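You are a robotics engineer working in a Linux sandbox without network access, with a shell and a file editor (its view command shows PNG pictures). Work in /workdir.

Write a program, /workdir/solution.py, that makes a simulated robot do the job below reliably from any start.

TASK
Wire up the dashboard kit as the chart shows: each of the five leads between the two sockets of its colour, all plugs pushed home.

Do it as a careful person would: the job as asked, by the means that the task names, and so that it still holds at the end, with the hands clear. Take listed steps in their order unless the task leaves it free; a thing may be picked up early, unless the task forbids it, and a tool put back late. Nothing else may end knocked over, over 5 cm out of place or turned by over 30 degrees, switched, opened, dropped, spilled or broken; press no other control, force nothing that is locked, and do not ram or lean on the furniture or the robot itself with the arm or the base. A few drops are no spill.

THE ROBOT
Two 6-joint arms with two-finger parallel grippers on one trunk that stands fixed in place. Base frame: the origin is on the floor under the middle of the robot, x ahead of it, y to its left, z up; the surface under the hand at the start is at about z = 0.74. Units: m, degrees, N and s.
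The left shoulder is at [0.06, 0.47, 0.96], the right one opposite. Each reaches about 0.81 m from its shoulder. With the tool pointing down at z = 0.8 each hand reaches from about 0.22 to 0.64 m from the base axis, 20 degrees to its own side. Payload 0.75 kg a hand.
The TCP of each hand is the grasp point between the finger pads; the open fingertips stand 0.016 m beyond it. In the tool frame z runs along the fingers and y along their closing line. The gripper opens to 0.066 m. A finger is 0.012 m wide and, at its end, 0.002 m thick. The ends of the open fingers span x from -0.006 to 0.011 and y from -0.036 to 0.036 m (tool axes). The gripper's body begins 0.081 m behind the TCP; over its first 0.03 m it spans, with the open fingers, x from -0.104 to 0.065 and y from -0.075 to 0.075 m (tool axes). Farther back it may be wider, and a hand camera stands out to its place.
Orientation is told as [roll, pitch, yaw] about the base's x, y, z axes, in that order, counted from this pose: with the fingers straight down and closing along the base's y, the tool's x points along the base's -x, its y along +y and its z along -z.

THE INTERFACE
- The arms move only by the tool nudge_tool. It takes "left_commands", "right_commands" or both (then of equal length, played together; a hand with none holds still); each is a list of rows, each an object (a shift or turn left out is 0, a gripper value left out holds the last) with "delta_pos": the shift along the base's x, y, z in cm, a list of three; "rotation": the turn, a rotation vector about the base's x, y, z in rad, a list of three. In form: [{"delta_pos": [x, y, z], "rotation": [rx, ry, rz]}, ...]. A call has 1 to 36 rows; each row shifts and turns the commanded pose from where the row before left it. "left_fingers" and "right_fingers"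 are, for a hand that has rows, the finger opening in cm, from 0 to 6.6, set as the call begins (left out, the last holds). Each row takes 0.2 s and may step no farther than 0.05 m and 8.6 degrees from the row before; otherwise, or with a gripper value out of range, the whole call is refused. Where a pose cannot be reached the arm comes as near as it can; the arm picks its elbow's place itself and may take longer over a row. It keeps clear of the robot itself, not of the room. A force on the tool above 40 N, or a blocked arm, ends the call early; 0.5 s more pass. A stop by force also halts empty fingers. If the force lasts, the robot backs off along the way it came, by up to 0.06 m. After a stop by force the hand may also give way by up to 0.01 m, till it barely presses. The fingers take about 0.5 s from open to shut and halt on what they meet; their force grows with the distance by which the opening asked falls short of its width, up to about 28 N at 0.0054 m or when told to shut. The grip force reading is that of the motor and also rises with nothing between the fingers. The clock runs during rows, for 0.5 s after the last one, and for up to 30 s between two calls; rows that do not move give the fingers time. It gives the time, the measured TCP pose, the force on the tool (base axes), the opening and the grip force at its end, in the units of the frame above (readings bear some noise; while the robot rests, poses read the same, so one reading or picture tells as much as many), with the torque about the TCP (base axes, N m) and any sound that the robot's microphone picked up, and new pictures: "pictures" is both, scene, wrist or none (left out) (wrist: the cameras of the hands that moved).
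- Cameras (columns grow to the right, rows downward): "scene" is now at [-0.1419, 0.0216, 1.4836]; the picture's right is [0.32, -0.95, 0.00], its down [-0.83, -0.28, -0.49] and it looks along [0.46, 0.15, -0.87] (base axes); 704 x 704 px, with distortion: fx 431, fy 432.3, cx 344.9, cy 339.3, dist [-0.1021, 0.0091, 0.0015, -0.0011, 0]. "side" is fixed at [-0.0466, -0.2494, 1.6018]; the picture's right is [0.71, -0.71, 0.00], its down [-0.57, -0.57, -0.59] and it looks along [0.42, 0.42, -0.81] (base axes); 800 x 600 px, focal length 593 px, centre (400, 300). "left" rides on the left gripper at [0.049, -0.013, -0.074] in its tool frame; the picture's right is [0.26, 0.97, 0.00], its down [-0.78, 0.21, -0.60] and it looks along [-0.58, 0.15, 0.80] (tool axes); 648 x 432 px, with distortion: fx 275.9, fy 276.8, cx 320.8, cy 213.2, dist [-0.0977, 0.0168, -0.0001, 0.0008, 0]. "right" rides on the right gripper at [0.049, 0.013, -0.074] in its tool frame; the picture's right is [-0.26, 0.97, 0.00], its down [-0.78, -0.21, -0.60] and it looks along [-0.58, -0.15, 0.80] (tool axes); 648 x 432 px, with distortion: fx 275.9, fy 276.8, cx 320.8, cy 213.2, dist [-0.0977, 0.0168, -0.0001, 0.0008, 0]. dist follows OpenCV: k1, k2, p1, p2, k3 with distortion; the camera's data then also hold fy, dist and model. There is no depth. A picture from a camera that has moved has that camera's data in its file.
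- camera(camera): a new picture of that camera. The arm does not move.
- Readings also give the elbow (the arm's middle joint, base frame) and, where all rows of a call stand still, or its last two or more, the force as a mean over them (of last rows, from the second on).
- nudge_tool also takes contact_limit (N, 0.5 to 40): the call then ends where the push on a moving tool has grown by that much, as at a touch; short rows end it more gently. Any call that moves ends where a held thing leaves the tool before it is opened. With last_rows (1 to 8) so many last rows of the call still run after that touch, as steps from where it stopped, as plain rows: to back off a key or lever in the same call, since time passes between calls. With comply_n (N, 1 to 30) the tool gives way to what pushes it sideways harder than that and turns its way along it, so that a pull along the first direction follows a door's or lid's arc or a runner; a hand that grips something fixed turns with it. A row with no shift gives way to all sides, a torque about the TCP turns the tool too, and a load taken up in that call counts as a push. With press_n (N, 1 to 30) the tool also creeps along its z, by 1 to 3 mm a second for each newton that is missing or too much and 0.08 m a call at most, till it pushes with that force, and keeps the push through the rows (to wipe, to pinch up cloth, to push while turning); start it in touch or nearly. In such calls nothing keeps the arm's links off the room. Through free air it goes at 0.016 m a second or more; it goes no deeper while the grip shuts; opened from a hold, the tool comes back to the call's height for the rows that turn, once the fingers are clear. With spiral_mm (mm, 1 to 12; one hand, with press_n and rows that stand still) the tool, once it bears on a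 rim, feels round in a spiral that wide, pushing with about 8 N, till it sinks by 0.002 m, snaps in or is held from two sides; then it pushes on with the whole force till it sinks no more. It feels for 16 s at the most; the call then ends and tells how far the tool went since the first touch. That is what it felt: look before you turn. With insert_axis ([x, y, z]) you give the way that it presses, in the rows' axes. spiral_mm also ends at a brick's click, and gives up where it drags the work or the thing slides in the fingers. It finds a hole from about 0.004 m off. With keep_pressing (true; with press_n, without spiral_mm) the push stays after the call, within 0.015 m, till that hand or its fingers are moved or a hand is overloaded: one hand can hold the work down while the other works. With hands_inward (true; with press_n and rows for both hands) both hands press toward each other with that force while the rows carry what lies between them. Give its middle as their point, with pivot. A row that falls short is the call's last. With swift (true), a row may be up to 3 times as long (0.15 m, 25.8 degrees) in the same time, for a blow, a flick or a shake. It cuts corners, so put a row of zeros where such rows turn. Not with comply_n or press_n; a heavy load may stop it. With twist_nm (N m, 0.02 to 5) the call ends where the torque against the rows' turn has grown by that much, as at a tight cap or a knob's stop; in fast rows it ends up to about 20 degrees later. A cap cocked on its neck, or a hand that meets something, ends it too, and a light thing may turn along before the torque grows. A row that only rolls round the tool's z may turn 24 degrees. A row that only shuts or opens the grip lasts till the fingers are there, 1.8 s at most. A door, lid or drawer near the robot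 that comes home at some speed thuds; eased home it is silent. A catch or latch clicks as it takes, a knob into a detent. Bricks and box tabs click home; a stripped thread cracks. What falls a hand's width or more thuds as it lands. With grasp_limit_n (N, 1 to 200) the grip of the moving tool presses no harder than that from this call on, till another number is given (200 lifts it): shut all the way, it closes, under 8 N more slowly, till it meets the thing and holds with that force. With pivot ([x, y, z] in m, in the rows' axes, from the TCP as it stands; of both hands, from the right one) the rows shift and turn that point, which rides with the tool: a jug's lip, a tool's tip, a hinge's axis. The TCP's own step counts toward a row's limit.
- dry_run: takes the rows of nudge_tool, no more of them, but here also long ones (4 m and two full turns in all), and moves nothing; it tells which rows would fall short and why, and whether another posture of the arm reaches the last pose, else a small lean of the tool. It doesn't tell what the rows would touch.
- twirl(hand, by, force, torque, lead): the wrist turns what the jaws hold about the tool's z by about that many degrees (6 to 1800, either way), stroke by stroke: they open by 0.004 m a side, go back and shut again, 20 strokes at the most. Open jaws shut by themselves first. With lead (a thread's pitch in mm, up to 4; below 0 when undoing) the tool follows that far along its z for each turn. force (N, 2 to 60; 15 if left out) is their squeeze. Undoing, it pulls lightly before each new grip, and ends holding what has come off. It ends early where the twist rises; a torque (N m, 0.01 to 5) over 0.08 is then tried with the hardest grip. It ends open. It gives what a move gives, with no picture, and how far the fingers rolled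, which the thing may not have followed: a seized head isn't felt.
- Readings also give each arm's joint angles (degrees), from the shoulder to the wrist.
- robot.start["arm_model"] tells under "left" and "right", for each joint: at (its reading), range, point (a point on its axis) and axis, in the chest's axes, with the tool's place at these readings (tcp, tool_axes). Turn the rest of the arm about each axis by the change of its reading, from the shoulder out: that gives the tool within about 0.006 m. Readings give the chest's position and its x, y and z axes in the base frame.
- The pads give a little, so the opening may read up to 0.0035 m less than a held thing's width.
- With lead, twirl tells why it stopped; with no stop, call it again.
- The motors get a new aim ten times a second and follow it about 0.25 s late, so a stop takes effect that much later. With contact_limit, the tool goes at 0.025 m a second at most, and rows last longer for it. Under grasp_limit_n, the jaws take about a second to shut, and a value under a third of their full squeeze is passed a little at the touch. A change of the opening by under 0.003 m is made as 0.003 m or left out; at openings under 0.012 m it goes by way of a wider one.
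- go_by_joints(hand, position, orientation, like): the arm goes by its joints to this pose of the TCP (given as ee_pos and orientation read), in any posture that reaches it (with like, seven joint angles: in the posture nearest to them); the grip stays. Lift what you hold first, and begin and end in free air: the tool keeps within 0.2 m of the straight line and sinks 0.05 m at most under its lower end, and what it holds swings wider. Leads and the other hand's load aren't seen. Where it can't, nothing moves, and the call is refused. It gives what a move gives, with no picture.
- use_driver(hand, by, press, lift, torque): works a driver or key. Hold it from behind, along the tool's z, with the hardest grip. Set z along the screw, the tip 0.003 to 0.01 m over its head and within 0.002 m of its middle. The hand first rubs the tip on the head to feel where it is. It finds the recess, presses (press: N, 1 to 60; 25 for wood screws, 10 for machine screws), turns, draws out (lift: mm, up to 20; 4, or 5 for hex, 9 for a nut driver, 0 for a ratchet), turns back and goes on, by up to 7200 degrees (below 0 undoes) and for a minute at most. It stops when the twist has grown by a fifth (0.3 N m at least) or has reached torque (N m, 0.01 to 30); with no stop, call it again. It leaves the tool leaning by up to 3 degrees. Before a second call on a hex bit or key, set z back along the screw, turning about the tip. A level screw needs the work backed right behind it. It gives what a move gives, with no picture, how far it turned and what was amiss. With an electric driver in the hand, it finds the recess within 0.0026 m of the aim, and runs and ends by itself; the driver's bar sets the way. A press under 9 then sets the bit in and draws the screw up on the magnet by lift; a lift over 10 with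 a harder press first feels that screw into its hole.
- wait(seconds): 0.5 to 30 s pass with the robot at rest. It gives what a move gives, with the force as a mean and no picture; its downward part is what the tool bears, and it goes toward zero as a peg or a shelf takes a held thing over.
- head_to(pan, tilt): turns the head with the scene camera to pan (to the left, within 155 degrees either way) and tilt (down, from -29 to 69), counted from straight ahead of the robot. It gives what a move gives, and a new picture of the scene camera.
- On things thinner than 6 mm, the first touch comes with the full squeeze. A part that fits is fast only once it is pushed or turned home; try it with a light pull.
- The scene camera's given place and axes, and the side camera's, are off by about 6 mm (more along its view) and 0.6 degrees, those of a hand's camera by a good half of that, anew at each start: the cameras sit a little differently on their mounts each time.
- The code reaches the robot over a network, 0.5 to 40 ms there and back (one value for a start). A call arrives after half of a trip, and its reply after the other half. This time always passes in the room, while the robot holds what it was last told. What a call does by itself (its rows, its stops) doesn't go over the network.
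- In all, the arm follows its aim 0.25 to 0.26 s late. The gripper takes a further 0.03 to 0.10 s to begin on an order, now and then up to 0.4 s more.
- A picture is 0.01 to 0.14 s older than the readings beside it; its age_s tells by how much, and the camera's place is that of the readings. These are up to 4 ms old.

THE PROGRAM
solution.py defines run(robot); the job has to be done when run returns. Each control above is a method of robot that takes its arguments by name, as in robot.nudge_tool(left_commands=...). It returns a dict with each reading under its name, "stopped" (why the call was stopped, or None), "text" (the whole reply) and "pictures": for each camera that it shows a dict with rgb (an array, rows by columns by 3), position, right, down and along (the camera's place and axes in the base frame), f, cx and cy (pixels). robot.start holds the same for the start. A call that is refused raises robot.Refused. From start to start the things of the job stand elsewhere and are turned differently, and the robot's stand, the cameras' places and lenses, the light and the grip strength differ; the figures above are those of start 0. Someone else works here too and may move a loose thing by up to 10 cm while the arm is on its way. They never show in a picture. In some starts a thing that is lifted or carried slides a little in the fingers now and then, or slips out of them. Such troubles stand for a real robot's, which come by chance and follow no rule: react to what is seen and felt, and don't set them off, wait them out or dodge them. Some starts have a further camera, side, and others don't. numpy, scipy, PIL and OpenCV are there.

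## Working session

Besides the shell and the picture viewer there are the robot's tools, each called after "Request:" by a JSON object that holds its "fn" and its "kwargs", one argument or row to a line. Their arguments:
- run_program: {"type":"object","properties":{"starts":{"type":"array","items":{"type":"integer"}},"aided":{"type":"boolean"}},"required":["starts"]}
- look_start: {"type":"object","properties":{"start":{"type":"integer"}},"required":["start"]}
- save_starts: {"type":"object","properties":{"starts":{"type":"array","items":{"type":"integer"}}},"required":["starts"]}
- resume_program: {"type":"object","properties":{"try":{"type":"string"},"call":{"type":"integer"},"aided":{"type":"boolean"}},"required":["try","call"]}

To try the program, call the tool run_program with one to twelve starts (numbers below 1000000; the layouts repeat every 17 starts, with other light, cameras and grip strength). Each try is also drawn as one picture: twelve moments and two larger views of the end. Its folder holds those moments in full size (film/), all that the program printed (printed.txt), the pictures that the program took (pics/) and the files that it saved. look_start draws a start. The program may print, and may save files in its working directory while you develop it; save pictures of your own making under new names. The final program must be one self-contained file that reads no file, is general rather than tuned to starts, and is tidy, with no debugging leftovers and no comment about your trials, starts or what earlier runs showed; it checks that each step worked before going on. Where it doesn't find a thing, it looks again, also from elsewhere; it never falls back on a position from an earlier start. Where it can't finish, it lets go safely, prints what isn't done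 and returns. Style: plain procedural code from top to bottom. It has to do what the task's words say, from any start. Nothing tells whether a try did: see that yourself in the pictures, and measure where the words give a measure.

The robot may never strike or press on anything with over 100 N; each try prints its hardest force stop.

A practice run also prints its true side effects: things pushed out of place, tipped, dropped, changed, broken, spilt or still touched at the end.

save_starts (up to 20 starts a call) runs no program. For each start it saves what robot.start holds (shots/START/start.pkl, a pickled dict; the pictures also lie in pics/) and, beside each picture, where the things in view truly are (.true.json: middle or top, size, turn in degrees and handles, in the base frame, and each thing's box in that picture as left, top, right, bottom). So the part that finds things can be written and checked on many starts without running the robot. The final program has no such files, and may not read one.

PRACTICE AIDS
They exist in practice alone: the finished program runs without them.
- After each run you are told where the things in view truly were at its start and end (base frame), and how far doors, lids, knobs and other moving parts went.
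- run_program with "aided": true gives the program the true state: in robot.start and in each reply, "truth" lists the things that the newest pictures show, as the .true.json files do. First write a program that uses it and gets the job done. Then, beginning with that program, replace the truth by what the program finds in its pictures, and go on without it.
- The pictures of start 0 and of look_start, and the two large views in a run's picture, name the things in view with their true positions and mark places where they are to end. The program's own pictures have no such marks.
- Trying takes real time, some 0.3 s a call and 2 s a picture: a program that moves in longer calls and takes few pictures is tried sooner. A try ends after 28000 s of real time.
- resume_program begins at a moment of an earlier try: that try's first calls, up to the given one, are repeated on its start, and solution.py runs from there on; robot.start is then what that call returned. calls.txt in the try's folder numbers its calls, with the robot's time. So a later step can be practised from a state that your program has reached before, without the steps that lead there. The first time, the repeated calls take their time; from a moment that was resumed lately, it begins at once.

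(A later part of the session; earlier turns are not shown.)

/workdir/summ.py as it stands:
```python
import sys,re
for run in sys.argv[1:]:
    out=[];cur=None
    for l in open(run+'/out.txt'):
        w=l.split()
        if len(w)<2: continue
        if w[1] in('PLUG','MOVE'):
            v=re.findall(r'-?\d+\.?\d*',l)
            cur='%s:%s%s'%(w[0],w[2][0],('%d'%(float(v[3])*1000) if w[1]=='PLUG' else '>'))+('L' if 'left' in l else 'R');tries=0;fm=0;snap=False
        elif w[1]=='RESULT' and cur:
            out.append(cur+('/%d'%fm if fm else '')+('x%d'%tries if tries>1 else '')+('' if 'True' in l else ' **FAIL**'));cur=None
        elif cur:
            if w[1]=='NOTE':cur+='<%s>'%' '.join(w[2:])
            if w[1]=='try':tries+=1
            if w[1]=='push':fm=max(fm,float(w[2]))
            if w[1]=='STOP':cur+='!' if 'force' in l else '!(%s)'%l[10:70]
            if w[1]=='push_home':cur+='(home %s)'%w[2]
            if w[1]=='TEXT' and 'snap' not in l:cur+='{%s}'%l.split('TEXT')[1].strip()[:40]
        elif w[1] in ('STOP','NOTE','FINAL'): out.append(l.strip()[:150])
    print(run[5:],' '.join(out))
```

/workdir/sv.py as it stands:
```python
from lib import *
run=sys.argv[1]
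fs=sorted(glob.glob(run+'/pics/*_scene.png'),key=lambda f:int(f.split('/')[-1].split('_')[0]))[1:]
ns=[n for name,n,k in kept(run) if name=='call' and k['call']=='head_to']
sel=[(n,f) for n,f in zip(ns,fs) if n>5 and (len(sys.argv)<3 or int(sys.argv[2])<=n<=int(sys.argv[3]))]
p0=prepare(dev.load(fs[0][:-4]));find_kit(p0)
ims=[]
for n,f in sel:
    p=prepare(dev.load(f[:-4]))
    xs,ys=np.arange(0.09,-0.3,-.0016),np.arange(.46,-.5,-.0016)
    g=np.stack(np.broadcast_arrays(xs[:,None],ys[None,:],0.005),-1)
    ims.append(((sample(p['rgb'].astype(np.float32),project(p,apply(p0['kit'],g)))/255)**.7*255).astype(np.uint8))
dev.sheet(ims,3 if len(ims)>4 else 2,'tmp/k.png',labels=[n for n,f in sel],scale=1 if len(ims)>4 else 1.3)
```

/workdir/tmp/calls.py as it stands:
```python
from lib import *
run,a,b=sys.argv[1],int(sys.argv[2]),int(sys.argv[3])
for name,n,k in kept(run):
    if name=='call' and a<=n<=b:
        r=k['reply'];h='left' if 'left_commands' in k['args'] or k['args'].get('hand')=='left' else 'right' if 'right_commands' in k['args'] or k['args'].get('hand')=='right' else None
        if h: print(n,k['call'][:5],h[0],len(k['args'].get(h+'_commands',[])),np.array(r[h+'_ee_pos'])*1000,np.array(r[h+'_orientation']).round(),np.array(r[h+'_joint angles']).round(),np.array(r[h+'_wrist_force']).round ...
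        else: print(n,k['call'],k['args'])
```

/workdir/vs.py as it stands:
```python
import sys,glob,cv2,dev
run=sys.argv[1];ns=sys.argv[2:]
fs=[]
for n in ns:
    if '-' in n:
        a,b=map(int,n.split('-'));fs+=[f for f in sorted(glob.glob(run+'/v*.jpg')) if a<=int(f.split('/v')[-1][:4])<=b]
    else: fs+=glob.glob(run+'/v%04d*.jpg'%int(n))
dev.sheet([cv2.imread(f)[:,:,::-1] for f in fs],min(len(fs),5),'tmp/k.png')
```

Request:
{"fn": "run_program", "kwargs": {
  "starts": [400,401,402,403,404,405,406,407,408,409,410,411]
}}

```text
start 400: the program ran to its end; ended at 765 s after 535 calls; force stops 0; side effects: none; picture: runs/024_start400/film.png
truly, at the start (base frame, m): yellow patch lead middle [0.265, 0.335, 0.743]; yellow lead plug middle [0.387, 0.377, 0.746], turned -94.0 degrees; yellow lead plug middle [0.38, 0.277, 0.746], turned -94.0 degrees; blue patch lead middle [0.29, 0.485, 0.743]; blue lead plug middle [0.377, 0.577, 0.746], turned -67.0 degrees; blue lead plug middle [0.417, 0.485, 0.746], turned -67.0 degrees; green patch lead middle [0.29, 0.156, 0.743]; green lead plug middle [0.396, 0.238, 0.746], turned -70.0 degrees; green lead plug middle [0.411, 0.147, 0.746], turned -69.0 degrees; red patch lead middle [0.326, -0.175, 0.743]; red lead plug middle [0.409, -0.08, 0.746], turned -65.0 degrees; red lead plug middle [0.452, -0.171, 0.746], turned -65.0 degrees; white patch lead middle [0.309, 0.031, 0.743]; white lead plug middle [0.416, 0.089, 0.747], turned -82.0 degrees; white lead plug middle [0.434, 0.003, 0.747], turned -86.0 degrees
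truly, at the end (base frame, m): yellow patch lead middle [0.372, 0.501, 0.771]; yellow lead plug middle [0.486, 0.453, 0.772], turned 90.0 degrees; yellow lead plug middle [0.486, 0.553, 0.772], turned -90.0 degrees; blue patch lead middle [0.368, 0.342, 0.757]; blue lead plug middle [0.483, 0.393, 0.773], turned -90.0 degrees; blue lead plug middle [0.483, 0.293, 0.772], turned -90.0 degrees; green patch lead middle [0.375, 0.071, 0.756]; green lead plug middle [0.486, 0.153, 0.772], turned -90.0 degrees; green lead plug middle [0.486, -0.032, 0.772], turned -91.0 degrees; red patch lead middle [0.378, 0.124, 0.772]; red lead plug middle [0.483, 0.064, 0.772], turned -91.0 degrees; red lead plug middle [0.484, 0.2, 0.772], turned 90.0 degrees; white patch lead middle [0.384, -0.151, 0.771]; white lead plug middle [0.494, -0.197, 0.772], turned 91.0 degrees; white lead plug middle [0.494, -0.092, 0.772], turned -90.0 degrees
All five leads are plugged in.

start 401: the program ran to its end; ended at 801 s after 535 calls; force stops 0; side effects: none; picture: runs/024_start401/film.png
truly, at the start (base frame, m): yellow patch lead middle [0.32, 0.281, 0.743]; yellow lead plug middle [0.418, 0.359, 0.746], turned -72.0 degrees; yellow lead plug middle [0.45, 0.264, 0.746], turned -80.0 degrees; blue patch lead middle [0.311, 0.587, 0.743]; blue lead plug middle [0.437, 0.592, 0.746], turned -111.0 degrees; blue lead plug middle [0.401, 0.498, 0.746], turned -111.0 degrees; green patch lead middle [0.305, 0.159, 0.743]; green lead plug middle [0.429, 0.204, 0.746], turned -87.0 degrees; green lead plug middle [0.419, 0.105, 0.746], turned -93.0 degrees; red patch lead middle [0.287, -0.094, 0.744]; red lead plug middle [0.409, -0.113, 0.746], turned -122.0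 degrees; red lead plug middle [0.364, -0.194, 0.746], turned -121.0 degrees; white patch lead middle [0.299, -0.022, 0.744]; white lead plug middle [0.41, 0.041, 0.747], turned -82.0 degrees; white lead plug middle [0.417, -0.047, 0.747], turned -77.0 degrees
truly, at the end (base frame, m): yellow patch lead middle [0.369, 0.506, 0.754]; yellow lead plug middle [0.486, 0.553, 0.772], turned -90.0 degrees; yellow lead plug middle [0.486, 0.453, 0.772], turned -90.0 degrees; blue patch lead middle [0.369, 0.342, 0.756]; blue lead plug middle [0.483, 0.393, 0.772], turned -90.0 degrees; blue lead plug middle [0.483, 0.293, 0.772], turned -90.0 degrees; green patch lead middle [0.376, 0.052, 0.764]; green lead plug middle [0.486, -0.032, 0.772], turned 91.0 degrees; green lead plug middle [0.486, 0.153, 0.772], turned -90.0 degrees; red patch lead middle [0.37, 0.129, 0.755]; red lead plug middle [0.484, 0.2, 0.772], turned -90.0 degrees; red lead plug middle [0.484, 0.063, 0.772], turned -91.0 degrees; white patch lead middle [0.382, -0.15, 0.771]; white lead plug middle [0.494, -0.197, 0.772], turned 91.0 degrees; white lead plug middle [0.494, -0.092, 0.772], turned -90.0 degrees
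All five leads are plugged in.

start 402: the program ran to its end; ended at 759 s after 519 calls; force stops 0; side effects: none; picture: runs/024_start402/film.png
truly, at the start (base frame, m): yellow patch lead middle [0.312, 0.334, 0.743]; yellow lead plug middle [0.416, 0.41, 0.746], turned -77.0 degrees; yellow lead plug middle [0.439, 0.312, 0.746], turned -77.0 degrees; blue patch lead middle [0.327, 0.595, 0.743]; blue lead plug middle [0.453, 0.61, 0.746], turned -106.0 degrees; blue lead plug middle [0.425, 0.514, 0.746], turned -106.0 degrees; green patch lead middle [0.323, 0.146, 0.743]; green lead plug middle [0.439, 0.202, 0.746], turned -87.0 degrees; green lead plug middle [0.444, 0.102, 0.746], turned -87.0 degrees; red patch lead middle [0.287, -0.114, 0.743]; red lead plug middle [0.414, -0.114, 0.746], turned -113.0 degrees; red lead plug middle [0.374, -0.206, 0.746], turned -113.0 degrees; white patch lead middle [0.278, 0.028, 0.743]; white lead plug middle [0.404, 0.034, 0.747], turned -110.0 degrees; white lead plug middle [0.369, -0.06, 0.747], turned -110.0 degrees
truly, at the end (base frame, m): yellow patch lead middle [0.373, 0.5, 0.773]; yellow lead plug middle [0.486, 0.453, 0.772], turned 92.0 degrees; yellow lead plug middle [0.486, 0.553, 0.772], turned -90.0 degrees; blue patch lead middle [0.369, 0.343, 0.756]; blue lead plug middle [0.483, 0.393, 0.772], turned -90.0 degrees; blue lead plug middle [0.483, 0.293, 0.772], turned -90.0 degrees; green patch lead middle [0.377, 0.053, 0.767]; green lead plug middle [0.486, -0.032, 0.772], turned 90.0 degrees; green lead plug middle [0.486, 0.153, 0.772], turned -90.0 degrees; red patch lead middle [0.371, 0.137, 0.767]; red lead plug middle [0.484, 0.063, 0.772], turned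 -91.0 degrees; red lead plug middle [0.484, 0.2, 0.772], turned 91.0 degrees; white patch lead middle [0.394, -0.146, 0.756]; white lead plug middle [0.494, -0.197, 0.772], turned -90.0 degrees; white lead plug middle [0.494, -0.092, 0.772], turned -90.0 degrees
All five leads are plugged in.

start 403: the program ran to its end; ended at 795 s after 557 calls; force stops 0; side effects: none; picture: runs/024_start403/film.png
truly, at the start (base frame, m): yellow patch lead middle [0.309, 0.416, 0.743]; yellow lead plug middle [0.437, 0.43, 0.746], turned -107.0 degrees; yellow lead plug middle [0.409, 0.334, 0.746], turned -107.0 degrees; blue patch lead middle [0.29, 0.594, 0.743]; blue lead plug middle [0.415, 0.579, 0.746], turned -120.0 degrees; blue lead plug middle [0.365, 0.492, 0.746], turned -120.0 degrees; green patch lead middle [0.299, 0.144, 0.743]; green lead plug middle [0.414, 0.202, 0.746], turned -86.0 degrees; green lead plug middle [0.421, 0.103, 0.746], turned -86.0 degrees; red patch lead middle [0.285, -0.168, 0.743]; red lead plug middle [0.409, -0.141, 0.746], turned -101.0 degrees; red lead plug middle [0.39, -0.239, 0.746], turned -101.0 degrees; white patch lead middle [0.327, 0.016, 0.743]; white lead plug middle [0.441, 0.071, 0.747], turned -88.0 degrees; white lead plug middle [0.445, -0.029, 0.747], turned -88.0 degrees
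truly, at the end (base frame, m): yellow patch lead middle [0.374, 0.499, 0.773]; yellow lead plug middle [0.486, 0.453, 0.771], turned 93.0 degrees; yellow lead plug middle [0.486, 0.553, 0.772], turned -90.0 degrees; blue patch lead middle [0.369, 0.346, 0.755]; blue lead plug middle [0.483, 0.393, 0.772], turned -91.0 degrees; blue lead plug middle [0.483, 0.293, 0.772], turned -90.0 degrees; green patch lead middle [0.375, 0.062, 0.763]; green lead plug middle [0.486, -0.032, 0.772], turned 91.0 degrees; green lead plug middle [0.486, 0.153, 0.772], turned -90.0 degrees; red patch lead middle [0.375, 0.122, 0.769]; red lead plug middle [0.484, 0.063, 0.772], turned -90.0 degrees; red lead plug middle [0.483, 0.2, 0.772], turned 91.0 degrees; white patch lead middle [0.382, -0.15, 0.77]; white lead plug middle [0.494, -0.197, 0.772], turned 90.0 degrees; white lead plug middle [0.494, -0.092, 0.772], turned -90.0 degrees
All five leads are plugged in.

start 404: the program ran to its end; ended at 980 s after 684 calls; force stops 7, the hardest at 60 N; side effects: none; picture: runs/024_start404/film.png
truly, at the start (base frame, m): yellow patch lead middle [0.318, 0.307, 0.743]; yellow lead plug middle [0.4, 0.405, 0.746], turned -62.0 degrees; yellow lead plug middle [0.446, 0.317, 0.746], turned -68.0 degrees; blue patch lead middle [0.312, 0.573, 0.743]; blue lead plug middle [0.438, 0.568, 0.746], turned -115.0 degrees; blue lead plug middle [0.396, 0.478, 0.746], turned -115.0 degrees; green patch lead middle [0.309, 0.192, 0.744]; green lead plug middle [0.438, 0.21, 0.746], turned -103.0 degrees; green lead plug middle [0.411, 0.114, 0.746], turned -107.0 degrees; red patch lead middle [0.3, -0.124, 0.743]; red lead plug middle [0.424, -0.098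, 0.746], turned -101.0 degrees; red lead plug middle [0.405, -0.196, 0.746], turned -101.0 degrees; white patch lead middle [0.282, 0.027, 0.743]; white lead plug middle [0.4, 0.072, 0.747], turned -93.0 degrees; white lead plug middle [0.396, -0.028, 0.747], turned -93.0 degrees
truly, at the end (base frame, m): yellow patch lead middle [0.373, 0.502, 0.773]; yellow lead plug middle [0.486, 0.453, 0.772], turned 88.0 degrees; yellow lead plug middle [0.486, 0.553, 0.772], turned -90.0 degrees; blue patch lead middle [0.369, 0.341, 0.756]; blue lead plug middle [0.483, 0.393, 0.772], turned -90.0 degrees; blue lead plug middle [0.483, 0.293, 0.772], turned -90.0 degrees; green patch lead middle [0.375, 0.066, 0.764]; green lead plug middle [0.486, -0.032, 0.772], turned 90.0 degrees; green lead plug middle [0.486, 0.153, 0.772], turned -90.0 degrees; red patch lead middle [0.386, 0.142, 0.771]; red lead plug middle [0.483, 0.063, 0.771], turned -89.0 degrees; red lead plug middle [0.484, 0.2, 0.772], turned 89.0 degrees; white patch lead middle [0.383, -0.151, 0.771]; white lead plug middle [0.494, -0.197, 0.772], turned 91.0 degrees; white lead plug middle [0.494, -0.092, 0.772], turned -90.0 degrees
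All five leads are plugged in.

start 405: the program ran to its end; ended at 734 s after 499 calls; force stops 0; side effects: none; picture: runs/024_start405/film.png
truly, at the start (base frame, m): yellow patch lead middle [0.291, 0.32, 0.743]; yellow lead plug middle [0.403, 0.382, 0.746], turned -84.0 degrees; yellow lead plug middle [0.414, 0.283, 0.746], turned -84.0 degrees; blue patch lead middle [0.285, 0.548, 0.743]; blue lead plug middle [0.41, 0.565, 0.746], turned -105.0 degrees; blue lead plug middle [0.384, 0.468, 0.746], turned -105.0 degrees; green patch lead middle [0.293, 0.163, 0.743]; green lead plug middle [0.4, 0.235, 0.746], turned -79.0 degrees; green lead plug middle [0.42, 0.137, 0.746], turned -79.0 degrees; red patch lead middle [0.281, -0.171, 0.743]; red lead plug middle [0.372, -0.082, 0.746], turned -69.0 degrees; red lead plug middle [0.408, -0.175, 0.746], turned -69.0 degrees; white patch lead middle [0.293, 0.002, 0.743]; white lead plug middle [0.395, 0.077, 0.747], turned -77.0 degrees; white lead plug middle [0.418, -0.02, 0.747], turned -77.0 degrees
truly, at the end (base frame, m): yellow patch lead middle [0.382, 0.506, 0.756]; yellow lead plug middle [0.486, 0.453, 0.772], turned -90.0 degrees; yellow lead plug middle [0.486, 0.553, 0.772], turned -90.0 degrees; blue patch lead middle [0.368, 0.343, 0.756]; blue lead plug middle [0.483, 0.393, 0.772], turned -90.0 degrees; blue lead plug middle [0.483, 0.293, 0.772], turned -90.0 degrees; green patch lead middle [0.375, 0.07, 0.756]; green lead plug middle [0.486, 0.153, 0.772], turned -90.0 degrees; green lead plug middle [0.486, -0.032, 0.772], turned -89.0 degrees; red patch lead middle [0.378, 0.124, 0.772]; red lead plug middle [0.484, 0.063, 0.772], turned -90.0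 degrees; red lead plug middle [0.484, 0.2, 0.772], turned 89.0 degrees; white patch lead middle [0.383, -0.151, 0.771]; white lead plug middle [0.494, -0.197, 0.772], turned 90.0 degrees; white lead plug middle [0.494, -0.092, 0.772], turned -90.0 degrees
All five leads are plugged in.

start 406: the program ran to its end; ended at 776 s after 539 calls; force stops 0; side effects: none; picture: runs/024_start406/film.png
truly, at the start (base frame, m): yellow patch lead middle [0.292, 0.362, 0.743]; yellow lead plug middle [0.416, 0.395, 0.746], turned -96.0 degrees; yellow lead plug middle [0.403, 0.296, 0.746], turned -105.0 degrees; blue patch lead middle [0.277, 0.483, 0.743]; blue lead plug middle [0.377, 0.561, 0.746], turned -75.0 degrees; blue lead plug middle [0.403, 0.464, 0.746], turned -75.0 degrees; green patch lead middle [0.309, 0.329, 0.744]; green lead plug middle [0.433, 0.355, 0.746], turned -98.0 degrees; green lead plug middle [0.418, 0.256, 0.746], turned -103.0 degrees; red patch lead middle [0.322, -0.177, 0.743]; red lead plug middle [0.443, -0.139, 0.746], turned -96.0 degrees; red lead plug middle [0.433, -0.239, 0.746], turned -96.0 degrees; white patch lead middle [0.325, 0.007, 0.743]; white lead plug middle [0.446, 0.044, 0.747], turned -96.0 degrees; white lead plug middle [0.435, -0.056, 0.747], turned -96.0 degrees
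truly, at the end (base frame, m): yellow patch lead middle [0.371, 0.501, 0.771]; yellow lead plug middle [0.486, 0.453, 0.772], turned 90.0 degrees; yellow lead plug middle [0.486, 0.553, 0.772], turned -90.0 degrees; blue patch lead middle [0.369, 0.345, 0.756]; blue lead plug middle [0.483, 0.393, 0.772], turned -90.0 degrees; blue lead plug middle [0.483, 0.293, 0.772], turned -90.0 degrees; green patch lead middle [0.378, 0.053, 0.767]; green lead plug middle [0.486, -0.032, 0.772], turned 91.0 degrees; green lead plug middle [0.486, 0.153, 0.772], turned -90.0 degrees; red patch lead middle [0.371, 0.136, 0.767]; red lead plug middle [0.484, 0.063, 0.772], turned -91.0 degrees; red lead plug middle [0.484, 0.2, 0.772], turned 89.0 degrees; white patch lead middle [0.394, -0.146, 0.756]; white lead plug middle [0.494, -0.197, 0.772], turned -90.0 degrees; white lead plug middle [0.494, -0.092, 0.772], turned -90.0 degrees
All five leads are plugged in.

start 407: the program ran to its end; ended at 796 s after 529 calls; force stops 0; side effects: none; picture: runs/024_start407/film.png
truly, at the start (base frame, m): yellow patch lead middle [0.322, 0.302, 0.744]; yellow lead plug middle [0.413, 0.394, 0.746], turned -67.0 degrees; yellow lead plug middle [0.45, 0.303, 0.746], turned -69.0 degrees; blue patch lead middle [0.281, 0.528, 0.743]; blue lead plug middle [0.402, 0.562, 0.746], turned -97.0 degrees; blue lead plug middle [0.389, 0.463, 0.746], turned -97.0 degrees; green patch lead middle [0.318, 0.214, 0.743]; green lead plug middle [0.438, 0.241, 0.746], turned -101.0 degrees; green lead plug middle [0.433, 0.149, 0.746], turned -99.0 degrees; red patch lead middle [0.312, -0.217, 0.743]; red lead plug middle [0.417, -0.145, 0.746], turned -79.0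 degrees; red lead plug middle [0.436, -0.243, 0.746], turned -79.0 degrees; white patch lead middle [0.281, -0.017, 0.743]; white lead plug middle [0.38, 0.061, 0.747], turned -75.0 degrees; white lead plug middle [0.406, -0.036, 0.747], turned -75.0 degrees
truly, at the end (base frame, m): yellow patch lead middle [0.37, 0.506, 0.755]; yellow lead plug middle [0.486, 0.553, 0.772], turned -90.0 degrees; yellow lead plug middle [0.486, 0.453, 0.772], turned -90.0 degrees; blue patch lead middle [0.37, 0.345, 0.76]; blue lead plug middle [0.483, 0.393, 0.773], turned -89.0 degrees; blue lead plug middle [0.483, 0.293, 0.772], turned -90.0 degrees; green patch lead middle [0.377, 0.053, 0.767]; green lead plug middle [0.486, -0.032, 0.772], turned 89.0 degrees; green lead plug middle [0.486, 0.153, 0.772], turned -90.0 degrees; red patch lead middle [0.372, 0.141, 0.767]; red lead plug middle [0.484, 0.063, 0.772], turned -91.0 degrees; red lead plug middle [0.484, 0.2, 0.772], turned 91.0 degrees; white patch lead middle [0.382, -0.15, 0.77]; white lead plug middle [0.494, -0.197, 0.772], turned 90.0 degrees; white lead plug middle [0.494, -0.092, 0.772], turned -90.0 degrees
All five leads are plugged in.

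start 408: the program ran to its end; ended at 757 s after 524 calls; force stops 0; side effects: none; picture: runs/024_start408/film.png
truly, at the start (base frame, m): yellow patch lead middle [0.32, 0.296, 0.743]; yellow lead plug middle [0.411, 0.387, 0.746], turned -68.0 degrees; yellow lead plug middle [0.448, 0.294, 0.746], turned -68.0 degrees; blue patch lead middle [0.265, 0.455, 0.743]; blue lead plug middle [0.355, 0.543, 0.746], turned -69.0 degrees; blue lead plug middle [0.391, 0.45, 0.746], turned -69.0 degrees; green patch lead middle [0.283, 0.139, 0.743]; green lead plug middle [0.391, 0.206, 0.746], turned -83.0 degrees; green lead plug middle [0.409, 0.107, 0.746], turned -81.0 degrees; red patch lead middle [0.3, -0.089, 0.743]; red lead plug middle [0.426, -0.074, 0.746], turned -106.0 degrees; red lead plug middle [0.397, -0.17, 0.746], turned -106.0 degrees; white patch lead middle [0.245, 0.129, 0.744]; white lead plug middle [0.366, 0.154, 0.747], turned -100.0 degrees; white lead plug middle [0.351, 0.054, 0.747], turned -106.0 degrees
truly, at the end (base frame, m): yellow patch lead middle [0.373, 0.5, 0.772]; yellow lead plug middle [0.486, 0.453, 0.771], turned 92.0 degrees; yellow lead plug middle [0.486, 0.553, 0.772], turned -90.0 degrees; blue patch lead middle [0.369, 0.344, 0.756]; blue lead plug middle [0.483, 0.393, 0.772], turned -90.0 degrees; blue lead plug middle [0.483, 0.293, 0.772], turned -90.0 degrees; green patch lead middle [0.376, 0.052, 0.764]; green lead plug middle [0.486, -0.032, 0.772], turned 90.0 degrees; green lead plug middle [0.486, 0.153, 0.772], turned -90.0 degrees; red patch lead middle [0.37, 0.13, 0.755]; red lead plug middle [0.484, 0.2, 0.772], turned -90.0 degrees; red lead plug middle [0.484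, 0.063, 0.772], turned -91.0 degrees; white patch lead middle [0.394, -0.146, 0.756]; white lead plug middle [0.494, -0.197, 0.772], turned -90.0 degrees; white lead plug middle [0.494, -0.092, 0.772], turned -90.0 degrees
All five leads are plugged in.

start 409: the program ran to its end; ended at 712 s after 498 calls; force stops 0; side effects: none; picture: runs/024_start409/film.png
truly, at the start (base frame, m): yellow patch lead middle [0.252, 0.218, 0.743]; yellow lead plug middle [0.359, 0.288, 0.746], turned -78.0 degrees; yellow lead plug middle [0.378, 0.19, 0.746], turned -79.0 degrees; blue patch lead middle [0.287, 0.446, 0.743]; blue lead plug middle [0.369, 0.543, 0.746], turned -64.0 degrees; blue lead plug middle [0.414, 0.453, 0.746], turned -64.0 degrees; green patch lead middle [0.333, 0.269, 0.744]; green lead plug middle [0.449, 0.325, 0.746], turned -88.0 degrees; green lead plug middle [0.453, 0.224, 0.746], turned -87.0 degrees; red patch lead middle [0.322, -0.044, 0.744]; red lead plug middle [0.426, 0.027, 0.746], turned -79.0 degrees; red lead plug middle [0.447, -0.072, 0.746], turned -76.0 degrees; white patch lead middle [0.296, 0.013, 0.743]; white lead plug middle [0.401, 0.08, 0.747], turned -81.0 degrees; white lead plug middle [0.422, -0.018, 0.747], turned -83.0 degrees
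truly, at the end (base frame, m): yellow patch lead middle [0.382, 0.504, 0.757]; yellow lead plug middle [0.486, 0.453, 0.772], turned -90.0 degrees; yellow lead plug middle [0.486, 0.553, 0.772], turned -90.0 degrees; blue patch lead middle [0.369, 0.34, 0.755]; blue lead plug middle [0.483, 0.393, 0.772], turned -90.0 degrees; blue lead plug middle [0.483, 0.293, 0.772], turned -90.0 degrees; green patch lead middle [0.374, 0.062, 0.756]; green lead plug middle [0.486, 0.153, 0.772], turned -90.0 degrees; green lead plug middle [0.486, -0.032, 0.772], turned -90.0 degrees; red patch lead middle [0.37, 0.135, 0.755]; red lead plug middle [0.483, 0.2, 0.772], turned -90.0 degrees; red lead plug middle [0.483, 0.063, 0.772], turned -91.0 degrees; white patch lead middle [0.383, -0.15, 0.771]; white lead plug middle [0.494, -0.197, 0.772], turned 90.0 degrees; white lead plug middle [0.494, -0.092, 0.772], turned -90.0 degrees
All five leads are plugged in.

start 410: the program ran to its end; ended at 701 s after 465 calls; force stops 0; side effects: none; picture: runs/024_start410/film.png
truly, at the start (base frame, m): yellow patch lead middle [0.255, 0.3, 0.744]; yellow lead plug middle [0.373, 0.35, 0.746], turned -90.0 degrees; yellow lead plug middle [0.373, 0.25, 0.746], turned -91.0 degrees; blue patch lead middle [0.329, 0.507, 0.743]; blue lead plug middle [0.452, 0.537, 0.746], turned -99.0 degrees; blue lead plug middle [0.436, 0.438, 0.746], turned -99.0 degrees; green patch lead middle [0.311, 0.265, 0.743]; green lead plug middle [0.43, 0.314, 0.746], turned -91.0 degrees; green lead plug middle [0.429, 0.214, 0.746], turned -91.0 degrees; red patch lead middle [0.296, -0.238, 0.743]; red lead plug middle [0.365, -0.132, 0.746], turned -56.0 degrees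; red lead plug middle [0.42, -0.216, 0.746], turned -56.0 degrees; white patch lead middle [0.315, 0.08, 0.743]; white lead plug middle [0.44, 0.102, 0.747], turned -103.0 degrees; white lead plug middle [0.417, 0.005, 0.747], turned -103.0 degrees
truly, at the end (base frame, m): yellow patch lead middle [0.369, 0.508, 0.754]; yellow lead plug middle [0.486, 0.553, 0.772], turned -90.0 degrees; yellow lead plug middle [0.486, 0.453, 0.772], turned -90.0 degrees; blue patch lead middle [0.369, 0.343, 0.756]; blue lead plug middle [0.483, 0.393, 0.772], turned -90.0 degrees; blue lead plug middle [0.483, 0.293, 0.772], turned -90.0 degrees; green patch lead middle [0.374, 0.062, 0.757]; green lead plug middle [0.486, 0.153, 0.772], turned -90.0 degrees; green lead plug middle [0.486, -0.032, 0.772], turned -90.0 degrees; red patch lead middle [0.37, 0.133, 0.754]; red lead plug middle [0.484, 0.2, 0.772], turned -90.0 degrees; red lead plug middle [0.484, 0.063, 0.772], turned -91.0 degrees; white patch lead middle [0.383, -0.151, 0.771]; white lead plug middle [0.494, -0.197, 0.772], turned 91.0 degrees; white lead plug middle [0.494, -0.092, 0.772], turned -90.0 degrees
All five leads are plugged in.

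start 411: the program ran to its end; ended at 711 s after 487 calls; force stops 0; side effects: none; picture: runs/024_start411/film.png
truly, at the start (base frame, m): yellow patch lead middle [0.258, 0.223, 0.744]; yellow lead plug middle [0.367, 0.291, 0.746], turned -81.0 degrees; yellow lead plug middle [0.382, 0.192, 0.746], turned -82.0 degrees; blue patch lead middle [0.272, 0.436, 0.743]; blue lead plug middle [0.356, 0.53, 0.746], turned -65.0 degrees; blue lead plug middle [0.399, 0.44, 0.746], turned -65.0 degrees; green patch lead middle [0.328, 0.18, 0.743]; green lead plug middle [0.451, 0.218, 0.746], turned -96.0 degrees; green lead plug middle [0.441, 0.119, 0.746], turned -96.0 degrees; red patch lead middle [0.294, -0.16, 0.743]; red lead plug middle [0.39, -0.077, 0.746], turned -73.0 degrees; red lead plug middle [0.42, -0.173, 0.746], turned -73.0 degrees; white patch lead middle [0.326, 0.014, 0.743]; white lead plug middle [0.445, 0.06, 0.747], turned -92.0 degrees; white lead plug middle [0.441, -0.04, 0.747], turned -92.0 degrees
truly, at the end (base frame, m): yellow patch lead middle [0.383, 0.514, 0.754]; yellow lead plug middle [0.486, 0.453, 0.772], turned -90.0 degrees; yellow lead plug middle [0.486, 0.553, 0.772], turned -90.0 degrees; blue patch lead middle [0.369, 0.341, 0.756]; blue lead plug middle [0.483, 0.393, 0.772], turned -90.0 degrees; blue lead plug middle [0.483, 0.293, 0.772], turned -90.0 degrees; green patch lead middle [0.376, 0.053, 0.764]; green lead plug middle [0.486, -0.032, 0.772], turned 89.0 degrees; green lead plug middle [0.486, 0.153, 0.772], turned -90.0 degrees; red patch lead middle [0.37, 0.131, 0.756]; red lead plug middle [0.484, 0.2, 0.772], turned -89.0 degrees; red lead plug middle [0.484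, 0.063, 0.772], turned -90.0 degrees; white patch lead middle [0.383, -0.15, 0.771]; white lead plug middle [0.494, -0.197, 0.772], turned 89.0 degrees; white lead plug middle [0.494, -0.092, 0.772], turned -90.0 degrees
All five leads are plugged in.
```

```bash
cd /workdir && cp -r src src_v24 && python summ.py runs/024*; grep -n "STOP" runs/024_start404/out.txt | cut -c1-150
```

```text
024_start400 14:r>R 29:r-137L/16 73:r0L/20 113:w-292R/24 160:w-397R/12 212:g-47L/32 259:g-232R/16 304 NOTE make way for blue 304:y>L 319:b93L/16 363:b193L/16 399:y353L/16 450:y253L(home True)/24
024_start401 14:r>R 31:r>R 48:r>R 63:r-137L/20x2 122:r0L/16 162:w-292R/16 211:w-397R/16 259:g-47L/12 304:g-232R/16 349:b93L/16 389:b193L/12 427:y353L/8 470:y253L/12
024_start402 14:r>R 29:r-137L/12 73:r0L/8 107:w-292R/20 153:w-397R/20 205:g>L 220:g-47L/24 264:g-232R/16 312 NOTE make way for blue 312:y>L 327:b93L/16 366:b193L/16 405:y353L/16x2 461:y253L/16
024_start403 14:r>R 29:r-137L/20 68:r0L/16 106:w-292R/20 168:w-397R/16 211:g>L **FAIL** 215:g>L 230:g-47L/12 281:g-232R/12 329:b93L/20 373:b193L/20 411:y353L/16 464:y253L/16x2
024_start404 14:r>R 29:r-137L/8 79:r0L/16 121:w-292R/16 172:w-397R/16 216:g>L! **FAIL** 230 STOP stopped in row 3 (left hand): the force on the tool passed its limit at 60 N (the readings are from after the stop); the commanded pose is no 230 NOTE parking by joints 231 STOP stopped in row 4 (left hand): the force on the tool passed its limit at 53 N (the readings are from after the stop); the commanded pose is no 233 STOP stopped in row 3 (left hand): the force on the tool passed its limit at 60 N (the readings are from after the stop); the commanded pose is no 233 NOTE parking by joints 234 STOP stopped in row 3 (left hand): the force on the tool passed its limit at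 53 N (the readings are from after the stop); the commanded pose is no 234:g-47L!(topped in row 12 (left hand): the arm was blocked; the comma) **FAIL** 253 STOP stopped in row 7 (left hand): the force on the tool passed its limit at 51 N (the readings are from after the stop); the commanded pose is no 253 NOTE parking by joints 256:g>L 304:r0L!(home True)/28 368:g-47L/16 418:g-232R/20 457 NOTE make way for blue 457:y>L 472:b93L/16 511:b193L/16 549:y>L 566:y353L/16x2 620:y253L/20
024_start405 14:r>R 29:r-137L/20 67:r0L/12 102:w-292R/20 153:w-397R/16 198:g-47L(home True)/28 259:g-232R/20 300 NOTE make way for blue 300:y>L 315:b93L/12 352:b193L/20 387:y353L/20x2 439:y253L/8
024_start406 14:r>R 29:r-137L/24 71:r0L/16 106:w-292R/16 163:w-397R/16 207:g-47L/28 251:g-232R/16 291 NOTE make way for blue 291:y>L 306:b93L/16 350:b193L/20 394:y353L/16 444:y253L **FAIL** 462:y>L 477:y253L/16
024_start407 14:r>R 29:r>R 44:r-137L/16 85:r0L/16x2 132:w-292R/16 181:w-397R/20 226:g-47L/16 268:g-232R/20 310:b93L/20 346:b193L/20 385:y>L 402:y353L/12 453:y253L/20x2
024_start408 14:r>R 31:r0L/20 77:r-137L/16 113:w>L 128:w-292R/20 173:w-397R/20 231:g-47L/12 282:g-232R/20x2 341 NOTE make way for blue 341:y>L 356:b93L/16 391:b193L/12 428:y353L/12 470:y253L/12
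024_start409 14:r0L/20 58:r-137L/16 94:w-292R/12 146:w-397R/20 195:g-47L/24 236:g-232R/20x2 292:b93L/16 327:b193L/16 368:y>L 384:y253L/16x2 439:y353L/8
024_start410 14:r>R 29:r0L/16 70:r-137L/24 107:w-292R/20 160:w-397R/24 206:g-47L/24 251:g-232R/24 289:b93L/20 325:b193L/16 363:y353L/16 402:y253L/8
024_start411 14:r>R 29:r0L/16 71:r-137L/24 108:w-292R/24 160:w-397R/16 206:g-47L/16 251:g-232R/28 296:b93L/16 331:b193L/12 366:y>L 381:y353L/20 428:y253L/20
254:226 STOP stopped in row 17 (left hand): the force on the tool passed its limit at 46 N (the readings are from after the stop); the commanded pose 
259:230 STOP stopped in row 3 (left hand): the force on the tool passed its limit at 60 N (the readings are from after the stop); the commanded pose i
261:231 STOP stopped in row 4 (left hand): the force on the tool passed its limit at 53 N (the readings are from after the stop); the commanded pose i
262:233 STOP stopped in row 3 (left hand): the force on the tool passed its limit at 60 N (the readings are from after the stop); the commanded pose i
264:234 STOP stopped in row 3 (left hand): the force on the tool passed its limit at 53 N (the readings are from after the stop); the commanded pose i
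278:248 STOP stopped in row 12 (left hand): the arm was blocked; the commanded pose is now the measured one
284:253 STOP stopped in row 7 (left hand): the force on the tool passed its limit at 51 N (the readings are from after the stop); the commanded pose i
385:341 STOP stopped in row 2 (left hand): the force on the tool passed its limit at 40 N (the readings are from after the stop); the commanded pose i
```

```bash
cd /workdir && awk '$1>=216 && $1<=306' runs/024_start404/out.txt | cut -c1-170; ./py tmp/calls.py runs/024_start404 216 256; ./py vs.py runs/024_start404 217-252 && cp tmp/k.png tmp/k2.png && ./py sv.py runs/024_start404 210 370
```

```text
216 SURVEY ['green -72 -92 -20 (1.42)', 'green -87 13 -180 (1.08)']
216 MOVE green [-87.  13.] [-174.   10.] left 40.0
217   go left [-80.3  13.   72.8] err [ 0.2 -0.2 -0.2  0.9  0.9  3.2] [-4.3  4.8  1.1]
218   kit 0.72 [-0.  -0.2  0.   0.2  0.2 -0.9]
218   on table 0.37 [  0.1  -0.4 -12.  -10.4  -2.2  -1.8] 4.0613075695875125
220   run_up err [-0.5 -0.4 -0.2 -0.1 -1.8  1.6] [-0.9 -0.2  0.2  3.9 -2.5  6.3]
221   kit 0.66 [ 0.   0.1 -0.   0.4 -0.3  0.3]
221   on table 0.47 [ 0.   3.5 -1.8 -2.1 -0.3 -0.2] 4.749958617779666
223   run_up err [-0.1 -0.   0.2 -0.9 -0.1  0. ] [-0.8 -0.2  0.1  4.5 -2.5  6.3]
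224   down [ 0.1  0.6 -0.  -2.6  0.4 -2. ] [-1.8  1.9  3.2]
225   closed 0.0105 [  21.3   -0.  -178.8    0.2  -28.8   -1.4]
226 STOP stopped in row 17 (left hand): the force on the tool passed its limit at 46 N (the readings are from after the stop); the commanded pose is now the measured one
226   go left [-177.8    6.9   38.5] err [-3.4 -0.8 60.9 77.  15.2 32.2] [ 5.7 -0.9 -6.6]
227   go left [-100.7   22.    50. ] err [ 0.8  0.9 -1.5 -3.5 -2.5 -6. ] [2.8 0.8 1.1]
229   go left [-111.3   18.3   92.4] err [  0.5   0.    0.6   4.8  -3.5 -10.8] [ 15.5  -8.8 -20.3]
229 RESULT False
230 STOP stopped in row 3 (left hand): the force on the tool passed its limit at 60 N (the readings are from after the stop); the commanded pose is now the measured one
230 NOTE parking by joints
231 STOP stopped in row 4 (left hand): the force on the tool passed its limit at 53 N (the readings are from after the stop); the commanded pose is now the measured one
233 STOP stopped in row 3 (left hand): the force on the tool passed its limit at 60 N (the readings are from after the stop); the commanded pose is now the measured one
233 NOTE parking by joints
234 STOP stopped in row 3 (left hand): the force on the tool passed its limit at 53 N (the readings are from after the stop); the commanded pose is now the measured one
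234 SURVEY ['green -76 -88 -20 (1.44)', 'green -71 23 -10 (1.13)']
234 PLUG green [-75.8 -87.8] -0.047 left 20 0 [-129. -217.]
235   go left [-91.4 -82.1  73.4] err [  0.6   2.4   0.4   3.4  15.7 -13.1] [-0.6 14.4 -1.1]
236   kit 0.65 [ 0.2  0.   0.1 -0.1  0.7 -0.7]
236   on table 0.72 [ 0.  -4.4 -3.5 -0.6 -1.4 -1.2] 3.7330645903346302
238   run_up err [ 0.3  0.4  1.1  5.7 10.2 -0.2] [ -2.6  -3.4  -0.4   0.3 -19.2  30.3]
239   kit 0.31 [0.  0.1 0.  0.3 0.2 0.2]
239   on table 0.74 [ 0.   1.4 -0.1 -0.2 -0.2  0.2] 4.281589177512182
241   run_up err [ 0.4  0.2  1.1  5.6  7.6 -0.6] [ -2.9  -3.6  -1.2  -3.8 -24.7  30.7]
243   run_up err [ 0.4  0.   0.8  5.   6.2 -1.4] [ -3.1  -3.6  -1.8  -7.4 -29.3  31.7]
245   run_up err [ 0.3  0.   0.6  3.8  6.1 -0.6] [ -3.4  -3.6  -2.2 -10.2 -33.8  32.2]
246   down [ -0.9  -0.1  -3.3 -23.  -23.3  -0.5] [0.6 4.7 2. ]
247   closed 0.0107 [  0.    2.8   0.  -10.    0.    0.9]
248 STOP stopped in row 12 (left hand): the arm was blocked; the commanded pose is now the measured one
248   go left [-162.6 -131.   506. ] err [  29.9   30.8   25.8   44.7   32.7 -434.2] [ 2.3  1.  -0.1]
249   go left [-94.8 -50.   40.4] err [-1.6  0.7 -0.8 -5.5 -4.1  0. ] [ 1.8 -0.9  2.1]
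250   go left [-94.8 -50.   22.4] err [-1.4  1.2  0.8 -5.8 -2.6 -1.7] [-5.1  4.6  2.2]
252   go left [-105.4  -52.9   70.4] err [ 0.2  0.6  0.2 -3.6 -2.8 -2.9] [ 4.3 -4.2 -2.3]
252 RESULT False
253 STOP stopped in row 7 (left hand): the force on the tool passed its limit at 51 N (the readings are from after the stop); the commanded pose is now the measured one
253 TEXT heard: pop
253 NOTE parking by joints
256 SURVEY ['green -79 -53 0 (1.50)', 'green -67 21 -10 (1.19)']
256 MOVE green [-79. -53.] [-99. -95.] left 0.0
257   go left [-95.5 -53.   73.4] err [ 1.6  0.  -0.1 -6.5  5.1 -4. ] [-4.3  5.9  0.7]
258   kit 0.72 [ 0.2  0.1 -0.   0.8  0.5 -0.8]
258   on table 0.71 [-0.2 -1.2 -0.9 -0.9  0.7 -1.5] 4.229124344236451
260   run_up err [-0.1 -0.5  0.2 -2.1 -1.  -3. ] [-1.2  0.4 -0.   6.3 -3.5  5.1]
261   kit 0.53 [-0.   0.1  0.1  0.2  0.3  0.8]
261   on table 0.60 [-0.   0.9  0.  -0.6 -0.2  0.1] 4.53041977505146
263   run_up err [-0.1  0.1 -0.  -0.8 -0.1 -0.3] [-1.1  0.3  0.   6.8 -3.4  5.2]
264   down [ 0.2 -0.2 -0.2 -0.7  0.2  0.5] [-1.3 -0.3  3.7]
265   closed 0.0105 [ 0.  -0.4  0.  -0.   0.   7.7]
266   go left [-115.7  -95.    46. ] err [ 0.3 -0.   0.3  0.9  0.5 -1.9] [ 0.8 -0.7  2.4]
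267   go left [-115.7  -95.    28. ] err [ 0.2 -0.1  0.1  0.3 -0.   0.5] [ 0.5 -0.6  0.9]
269   go left [-119.9  -95.5   78.2] err [ 0.3  0.5 -0.  -0.3  1.4 -3.1] [ 2.2 -2.2 -3.4]
269 RESULT True
269 CHECK
271   go right [ -23.9 -397.    83.2] err [-0.1  0.1 -0.1  2.9  2.5 -4.3] [-5.8 -4.   1. ]
272   kit 0.56 [ 0.  -0.6  0.2 -0.4  0.1 -0. ]
272   in socket 0.60 white -0.397 [-0.   0.7  0.2 -0.2 -0.   0. ]
273   go right [ -23.9 -292.    83.2] err [-0.2  0.  -0.2 -2.4 -3.  -2.4] [-6.5 -7.4  0.7]
274   kit 0.60 [-0.  -0.2  0.1 -0.8 -0.4 -0.1]
274   in socket 0.51 white -0.292 [ 0.   0.4  0.3 -0.3  0.1  0. ]
276   go left [ -23.9 -137.    84.2] err [-0.5  0.   0.2 -1.8 -3.  -1.6] [-5.7  7.4  1.1]
277   kit 0.75 [ 0.1 -0.3 -0.1 -1.1 -1.4 -0.2]
277   in socket 0.72 red -0.137 [-0.  -0.   2.3 -1.1 -0.3  0. ]
278   go left [ -41.1 -137.    44.4] err [-0.3 -0.5 -0.5  0.8 -1.4  1.9] [0.2 0.3 1.3]
280   run_up err [ 0.2  0.3  0.2  1.3  2.7 -1.1] [-1.6 -0.  -0.2  6.9 -6.3 10.9]
282   run_up err [-0.1  0.1  0.2  0.4  0.3 -0.6] [-1.6 -0.1 -0.4  6.6 -6.5 11.4]
283   closed 0.0057 [  0.    0.2   0.  -23.1   0.   -0.8]
284   push 0.0 [ 8.9 -0.7 -1.4] [ 0.3  0.4 -0. ] [-10.5   9.8   4.2] [0. 0.]
285   push 4.0 [ 8.9 -0.8 -1.5] [ 0.3  0.4 -0.1] [-10.6   4.5   1.1] [2.6 1.3]
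286   push 8.0 [ 9.2 -0.8 -1.4] [0.3 0.3 0.1] [-11.1   1.8   2.4] [2.  0.8]
287   push 12.0 [10.  -1.  -1.1] [0.1 0.2 0.2] [-17.    6.    4.9] [-0.2  1. ]
288   push 16.0 [10.2 -2.  -0.5] [0.1 0.2 0. ] [-18.6   5.4   3.4] [0.1 2.8]
289   push 20.0 [10.3 -2.1 -0.4] [0.1 0.2 0. ] [-26.4   8.3   2.5] [0.  3.6]
290   push 24.0 [10.4 -2.3 -0.4] [ 0.2  0.2 -0.1] [-29.5   7.4   3. ] [1.7 3.9]
292   kit 0.70 [ 0.1  0.1  0.1  0.1  0.1 -0.1]
292   held 0.42 [ 0.  -0.3  0.8  4.1  0.4  2.1]
292    seen [14.1 -1.3  1.7] [0.4 0.1 0.8]
294   go left [ -43.9 -139.1   93.7] err [ 0.3 -0.  -0.3 -1.3 -2.4 -3.5] [-0.3  1.  -3.2]
294  push_home False
295   go left [ -23.9 -137.    84.2] err [-0.1  0.2  0.1  0.9  2.   1.8] [-7.5  7.5  1.1]
296   kit 0.76 [-0.1 -0.2 -0.1 -0.7 -0.4  0. ]
296   in socket 0.70 red -0.137 [ 0.   0.3  2.2 -0.6 -0.2  0. ]
297   go left [-23.9   0.   84.2] err [-0.7  0.1  0.  -0.3 -1.7  1.5] [ 6.5 -5.1 -1.5]
298   kit 0.77 [-0.1 -0.2  0.1  0.  -0.4  0.3]
298   in socket 0.00 red 0.0 [ 0.  0. -0. -2. -0. -0.]
299   go left [-43.9   0.   94.2] err [-0.4 -0.7 -0.3  1.8 -3.6  2.2] [ 6.9 -4.4 -2.2]
300   kit 0.75 [-0.  -0.  -0.  -0.3  0.4 -0.4]
300   in socket 0.00 red 0.0 [ 0.  0.  0. -2.  0. -0.]
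301   go left [-13.9   0.  104.2] err [ 0.3  0.6  0.2 -2.   3.1 -0.1] [-6.5  4.  -0.3]
302   kit 0.75 [-0.   0.  -0.   0.  -0.5  0.4]
302   in socket 0.00 red 0.0 [ 0. -0.  0. -2.  0.  0.]
304 SURVEY ['red -59 94 30 (1.06)']
304 PLUG red [-58.9  94. ] 0.0 left 20 0 None
305   go left [-73.2  85.7  73.4] err [ 0.7  0.1  0.  -1.7  2.1  5.3] [-4.9  3.7  0.6]
306   kit 0.80 [-0.  -0.6  0.  -0.1 -0.8 -0.7]
306   on table 0.73 [ 0.  -4.2  5.5 -8.5  1.9  4.6] 9.217825634699244
216 head_to {'pan': 15, 'tilt': 50}
217 nudge l 11 [419.9 215.1 816. ] [ 0. -9. -0.] [ 38.  26.   0. 103.  -8.  44.  43.] [-4.  5.  1.] 0.0206 
218 camera {'camera': 'left'}
219 nudge l 4 [436.5 211.2 802.8] [ -2. -10. -11.] [ 36.  28.   0. 102.  -4.  40.  28.] [-6.  3.  0.] 0.0206 
220 nudge l 6 [429.3 212.  777.3] [ -1.  -9. -12.] [ 36.  31.   0. 103.  -5.  37.  28.] [ 2. -0.  4.] 0.0206 
221 camera {'camera': 'left'}
222 nudge l 4 [432.5 215.7 783.4] [ -1.  -8. -13.] [ 35.  31.   0. 102.  -4.  39.  25.] [-2. -1. -4.] 0.0208 
223 nudge l 6 [430.2 213.5 775.4] [ -0.  -9. -13.] [ 36.  32.   0. 103.  -5.  37.  26.] [ 2. -1.  4.] 0.0206 
224 nudge l 5 [428.5 214.  757.5] [ -0.  -8. -14.] [ 36.  34.   0. 103.  -5.  35.  26.] [-2.  2.  3.] 0.0206 
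225 nudge l 3 [428.7 213.9 757.4] [ -0.  -8. -14.] [ 36.  34.   0. 103.  -5.  35.  26.] [-1.  1.  6.] 0.0105 
226 nudge l 26 [398.7 222.4 811.6] [  0.  -9. -79.] [ 33.  24.   0. 109.  10.  41. -53.] [ 6. -1. -7.] 0.013 stopped in row 17 (left hand): the force on the tool passed its limit at 46 N (the reading
227 nudge l 3 [395.2 220.  785.1] [ -0.  -8. -80.] [ 34.  27.   0. 109.  10.  39. -54.] [3. 1. 1.] 0.013 
228 nudge l 3 [393.1 218.8 783.6] [ -0.  -9. -81.] [ 34.  27.   0. 109.  10.  38. -55.] [ 1. -0.  1.] 0.0229 
229 nudge l 5 [392.8 215.1 822.6] [ -0.  -8. -80.] [ 35.  23.   0. 107.   9.  45. -52.] [ 16.  -9. -20.] 0.0225 
230 nudge l 13 [387.7 223.5 821. ] [ -1.  -6. -74.] [ 35.  22.   0. 108.   6.  46. -44.] [ 16. -11. -16.] 0.0216 stopped in row 3 (left hand): the force on the tool passed its limit at 60 N (the readings
231 nudge l 5 [398.2 218.9 832. ] [ -1.  -6. -75.] [ 34.  23.   0. 105.   6.  49. -45.] [13. -8. -6.] 0.0275 stopped in row 4 (left hand): the force on the tool passed its limit at 53 N (the readings
232 head_to {'pan': 15, 'tilt': 50}
233 nudge l 12 [391.7 223.9 826.6] [ -2.  -4. -72.] [ 35.  23.   0. 106.   5.  49. -41.] [ 11.  -5. -13.] 0.0254 stopped in row 3 (left hand): the force on the tool passed its limit at 60 N (the readings
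234 nudge l 5 [398.  222.8 834.1] [ -1.  -4. -71.] [ 35.  23.   0. 104.   4.  51. -39.] [13. -9. -7.] 0.0288 stopped in row 3 (left hand): the force on the tool passed its limit at 53 N (the readings
235 nudge l 8 [411.7 135.9 800.2] [ -1. -16. -19.] [ 46.  31.   0. 100. -12.  35.  36.] [-1. 14. -1.] 0.0202 
236 camera {'camera': 'left'}
237 nudge l 3 [419.3 129.3 798.7] [ -1. -19. -21.] [ 46.  32.   0.  99. -14.  32.  36.] [ 1. 16.  0.] 0.0208 
238 nudge l 7 [413.7 130.  775.5] [ -0. -18. -22.] [ 47.  34.   0. 100. -15.  30.  37.] [ 8. 12.  3.] 0.0206 
239 camera {'camera': 'left'}
240 nudge l 5 [413.5 128.6 780.1] [  0. -18. -22.] [ 47.  34.   0. 100. -15.  31.  37.] [ 6. 16. -5.] 0.0208 
241 nudge l 7 [413.  127.2 774.9] [ -0. -19. -22.] [ 47.  34.   0. 100. -15.  30.  37.] [10. 15.  4.] 0.021 
242 nudge l 5 [413.2 126.1 779.8] [  0. -18. -23.] [ 47.  34.   0.  99. -15.  31.  36.] [ 9. 17. -4.] 0.021 
243 nudge l 7 [412.4 125.9 774. ] [ -0. -19. -23.] [ 47.  35.   0. 100. -16.  29.  37.] [10. 17.  4.] 0.021 
244 nudge l 5 [410.9 125.6 779.8] [  0. -18. -23.] [ 48.  34.   0. 100. -14.  31.  36.] [ 8. 20. -4.] 0.021 
245 nudge l 7 [411.3 125.8 774.8] [ -0. -19. -23.] [ 48.  34.   0. 100. -16.  29.  37.] [13. 18.  4.] 0.021 
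246 nudge l 5 [384.8  97.1 759.1] [ -1. -20. -26.] [ 52.  36.   0. 100. -16.  26.  39.] [1. 5. 2.] 0.0199 
247 nudge l 3 [384.2  96.2 759.1] [ -2. -19. -26.] [ 52.  36.   0. 100. -16.  26.  39.] [1. 6. 6.] 0.0107 
248 nudge l 36 [381.6 104.1 812. ] [  2. -16. -29.] [ 52.  30.   0.  98. -13.  38.  33.] [ 2.  1. -0.] 0.0105 stopped in row 12 (left hand): the arm was blocked; the commanded pose is now the measured
249 nudge l 8 [399.3 148.3 780.7] [ -2. -15.  -0.] [ 48.  32.   0. 102. -18.  36.  61.] [ 2. -1.  2.] 0.0107 
250 nudge l 2 [399.  149.9 761.1] [ -1. -15.   1.] [ 48.  35.   0. 101. -18.  34.  63.] [-5.  5.  2.] 0.0107 
251 nudge l 3 [399.3 149.6 760.8] [ -1. -15.   2.] [ 48.  35.   0. 101. -18.  34.  63.] [-3.  1.  1.] 0.0216 
252 nudge l 5 [390.5 146.6 807.7] [ -1. -14.   2.] [ 49.  29.   0. 101. -15.  41.  61.] [ 4. -4. -2.] 0.0216 
253 nudge l 12 [367.6 289.2 868.7] [-1. -9.  2.] [ 33.   6.   0. 122.  -6.  44.  39.] [-1.  0. -1.] 0.0216 stopped in row 7 (left hand): the force on the tool passed its limit at 51 N (the readings
254 nudge l 3 [366.1 324.3 894. ] [ 3. -4.  3.] [ 28.   4.   0. 119.  -5.  56.  34.] [-0. -0. -5.] 0.0296 
255 go_by l 0 [332.  550.2 963.6] [-0. -9.  0.] [-18. -16.   0. 126.   3.  62. -20.] [5. 2. 1.] 0.0296 
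256 head_to {'pan': 15, 'tilt': 50}
```

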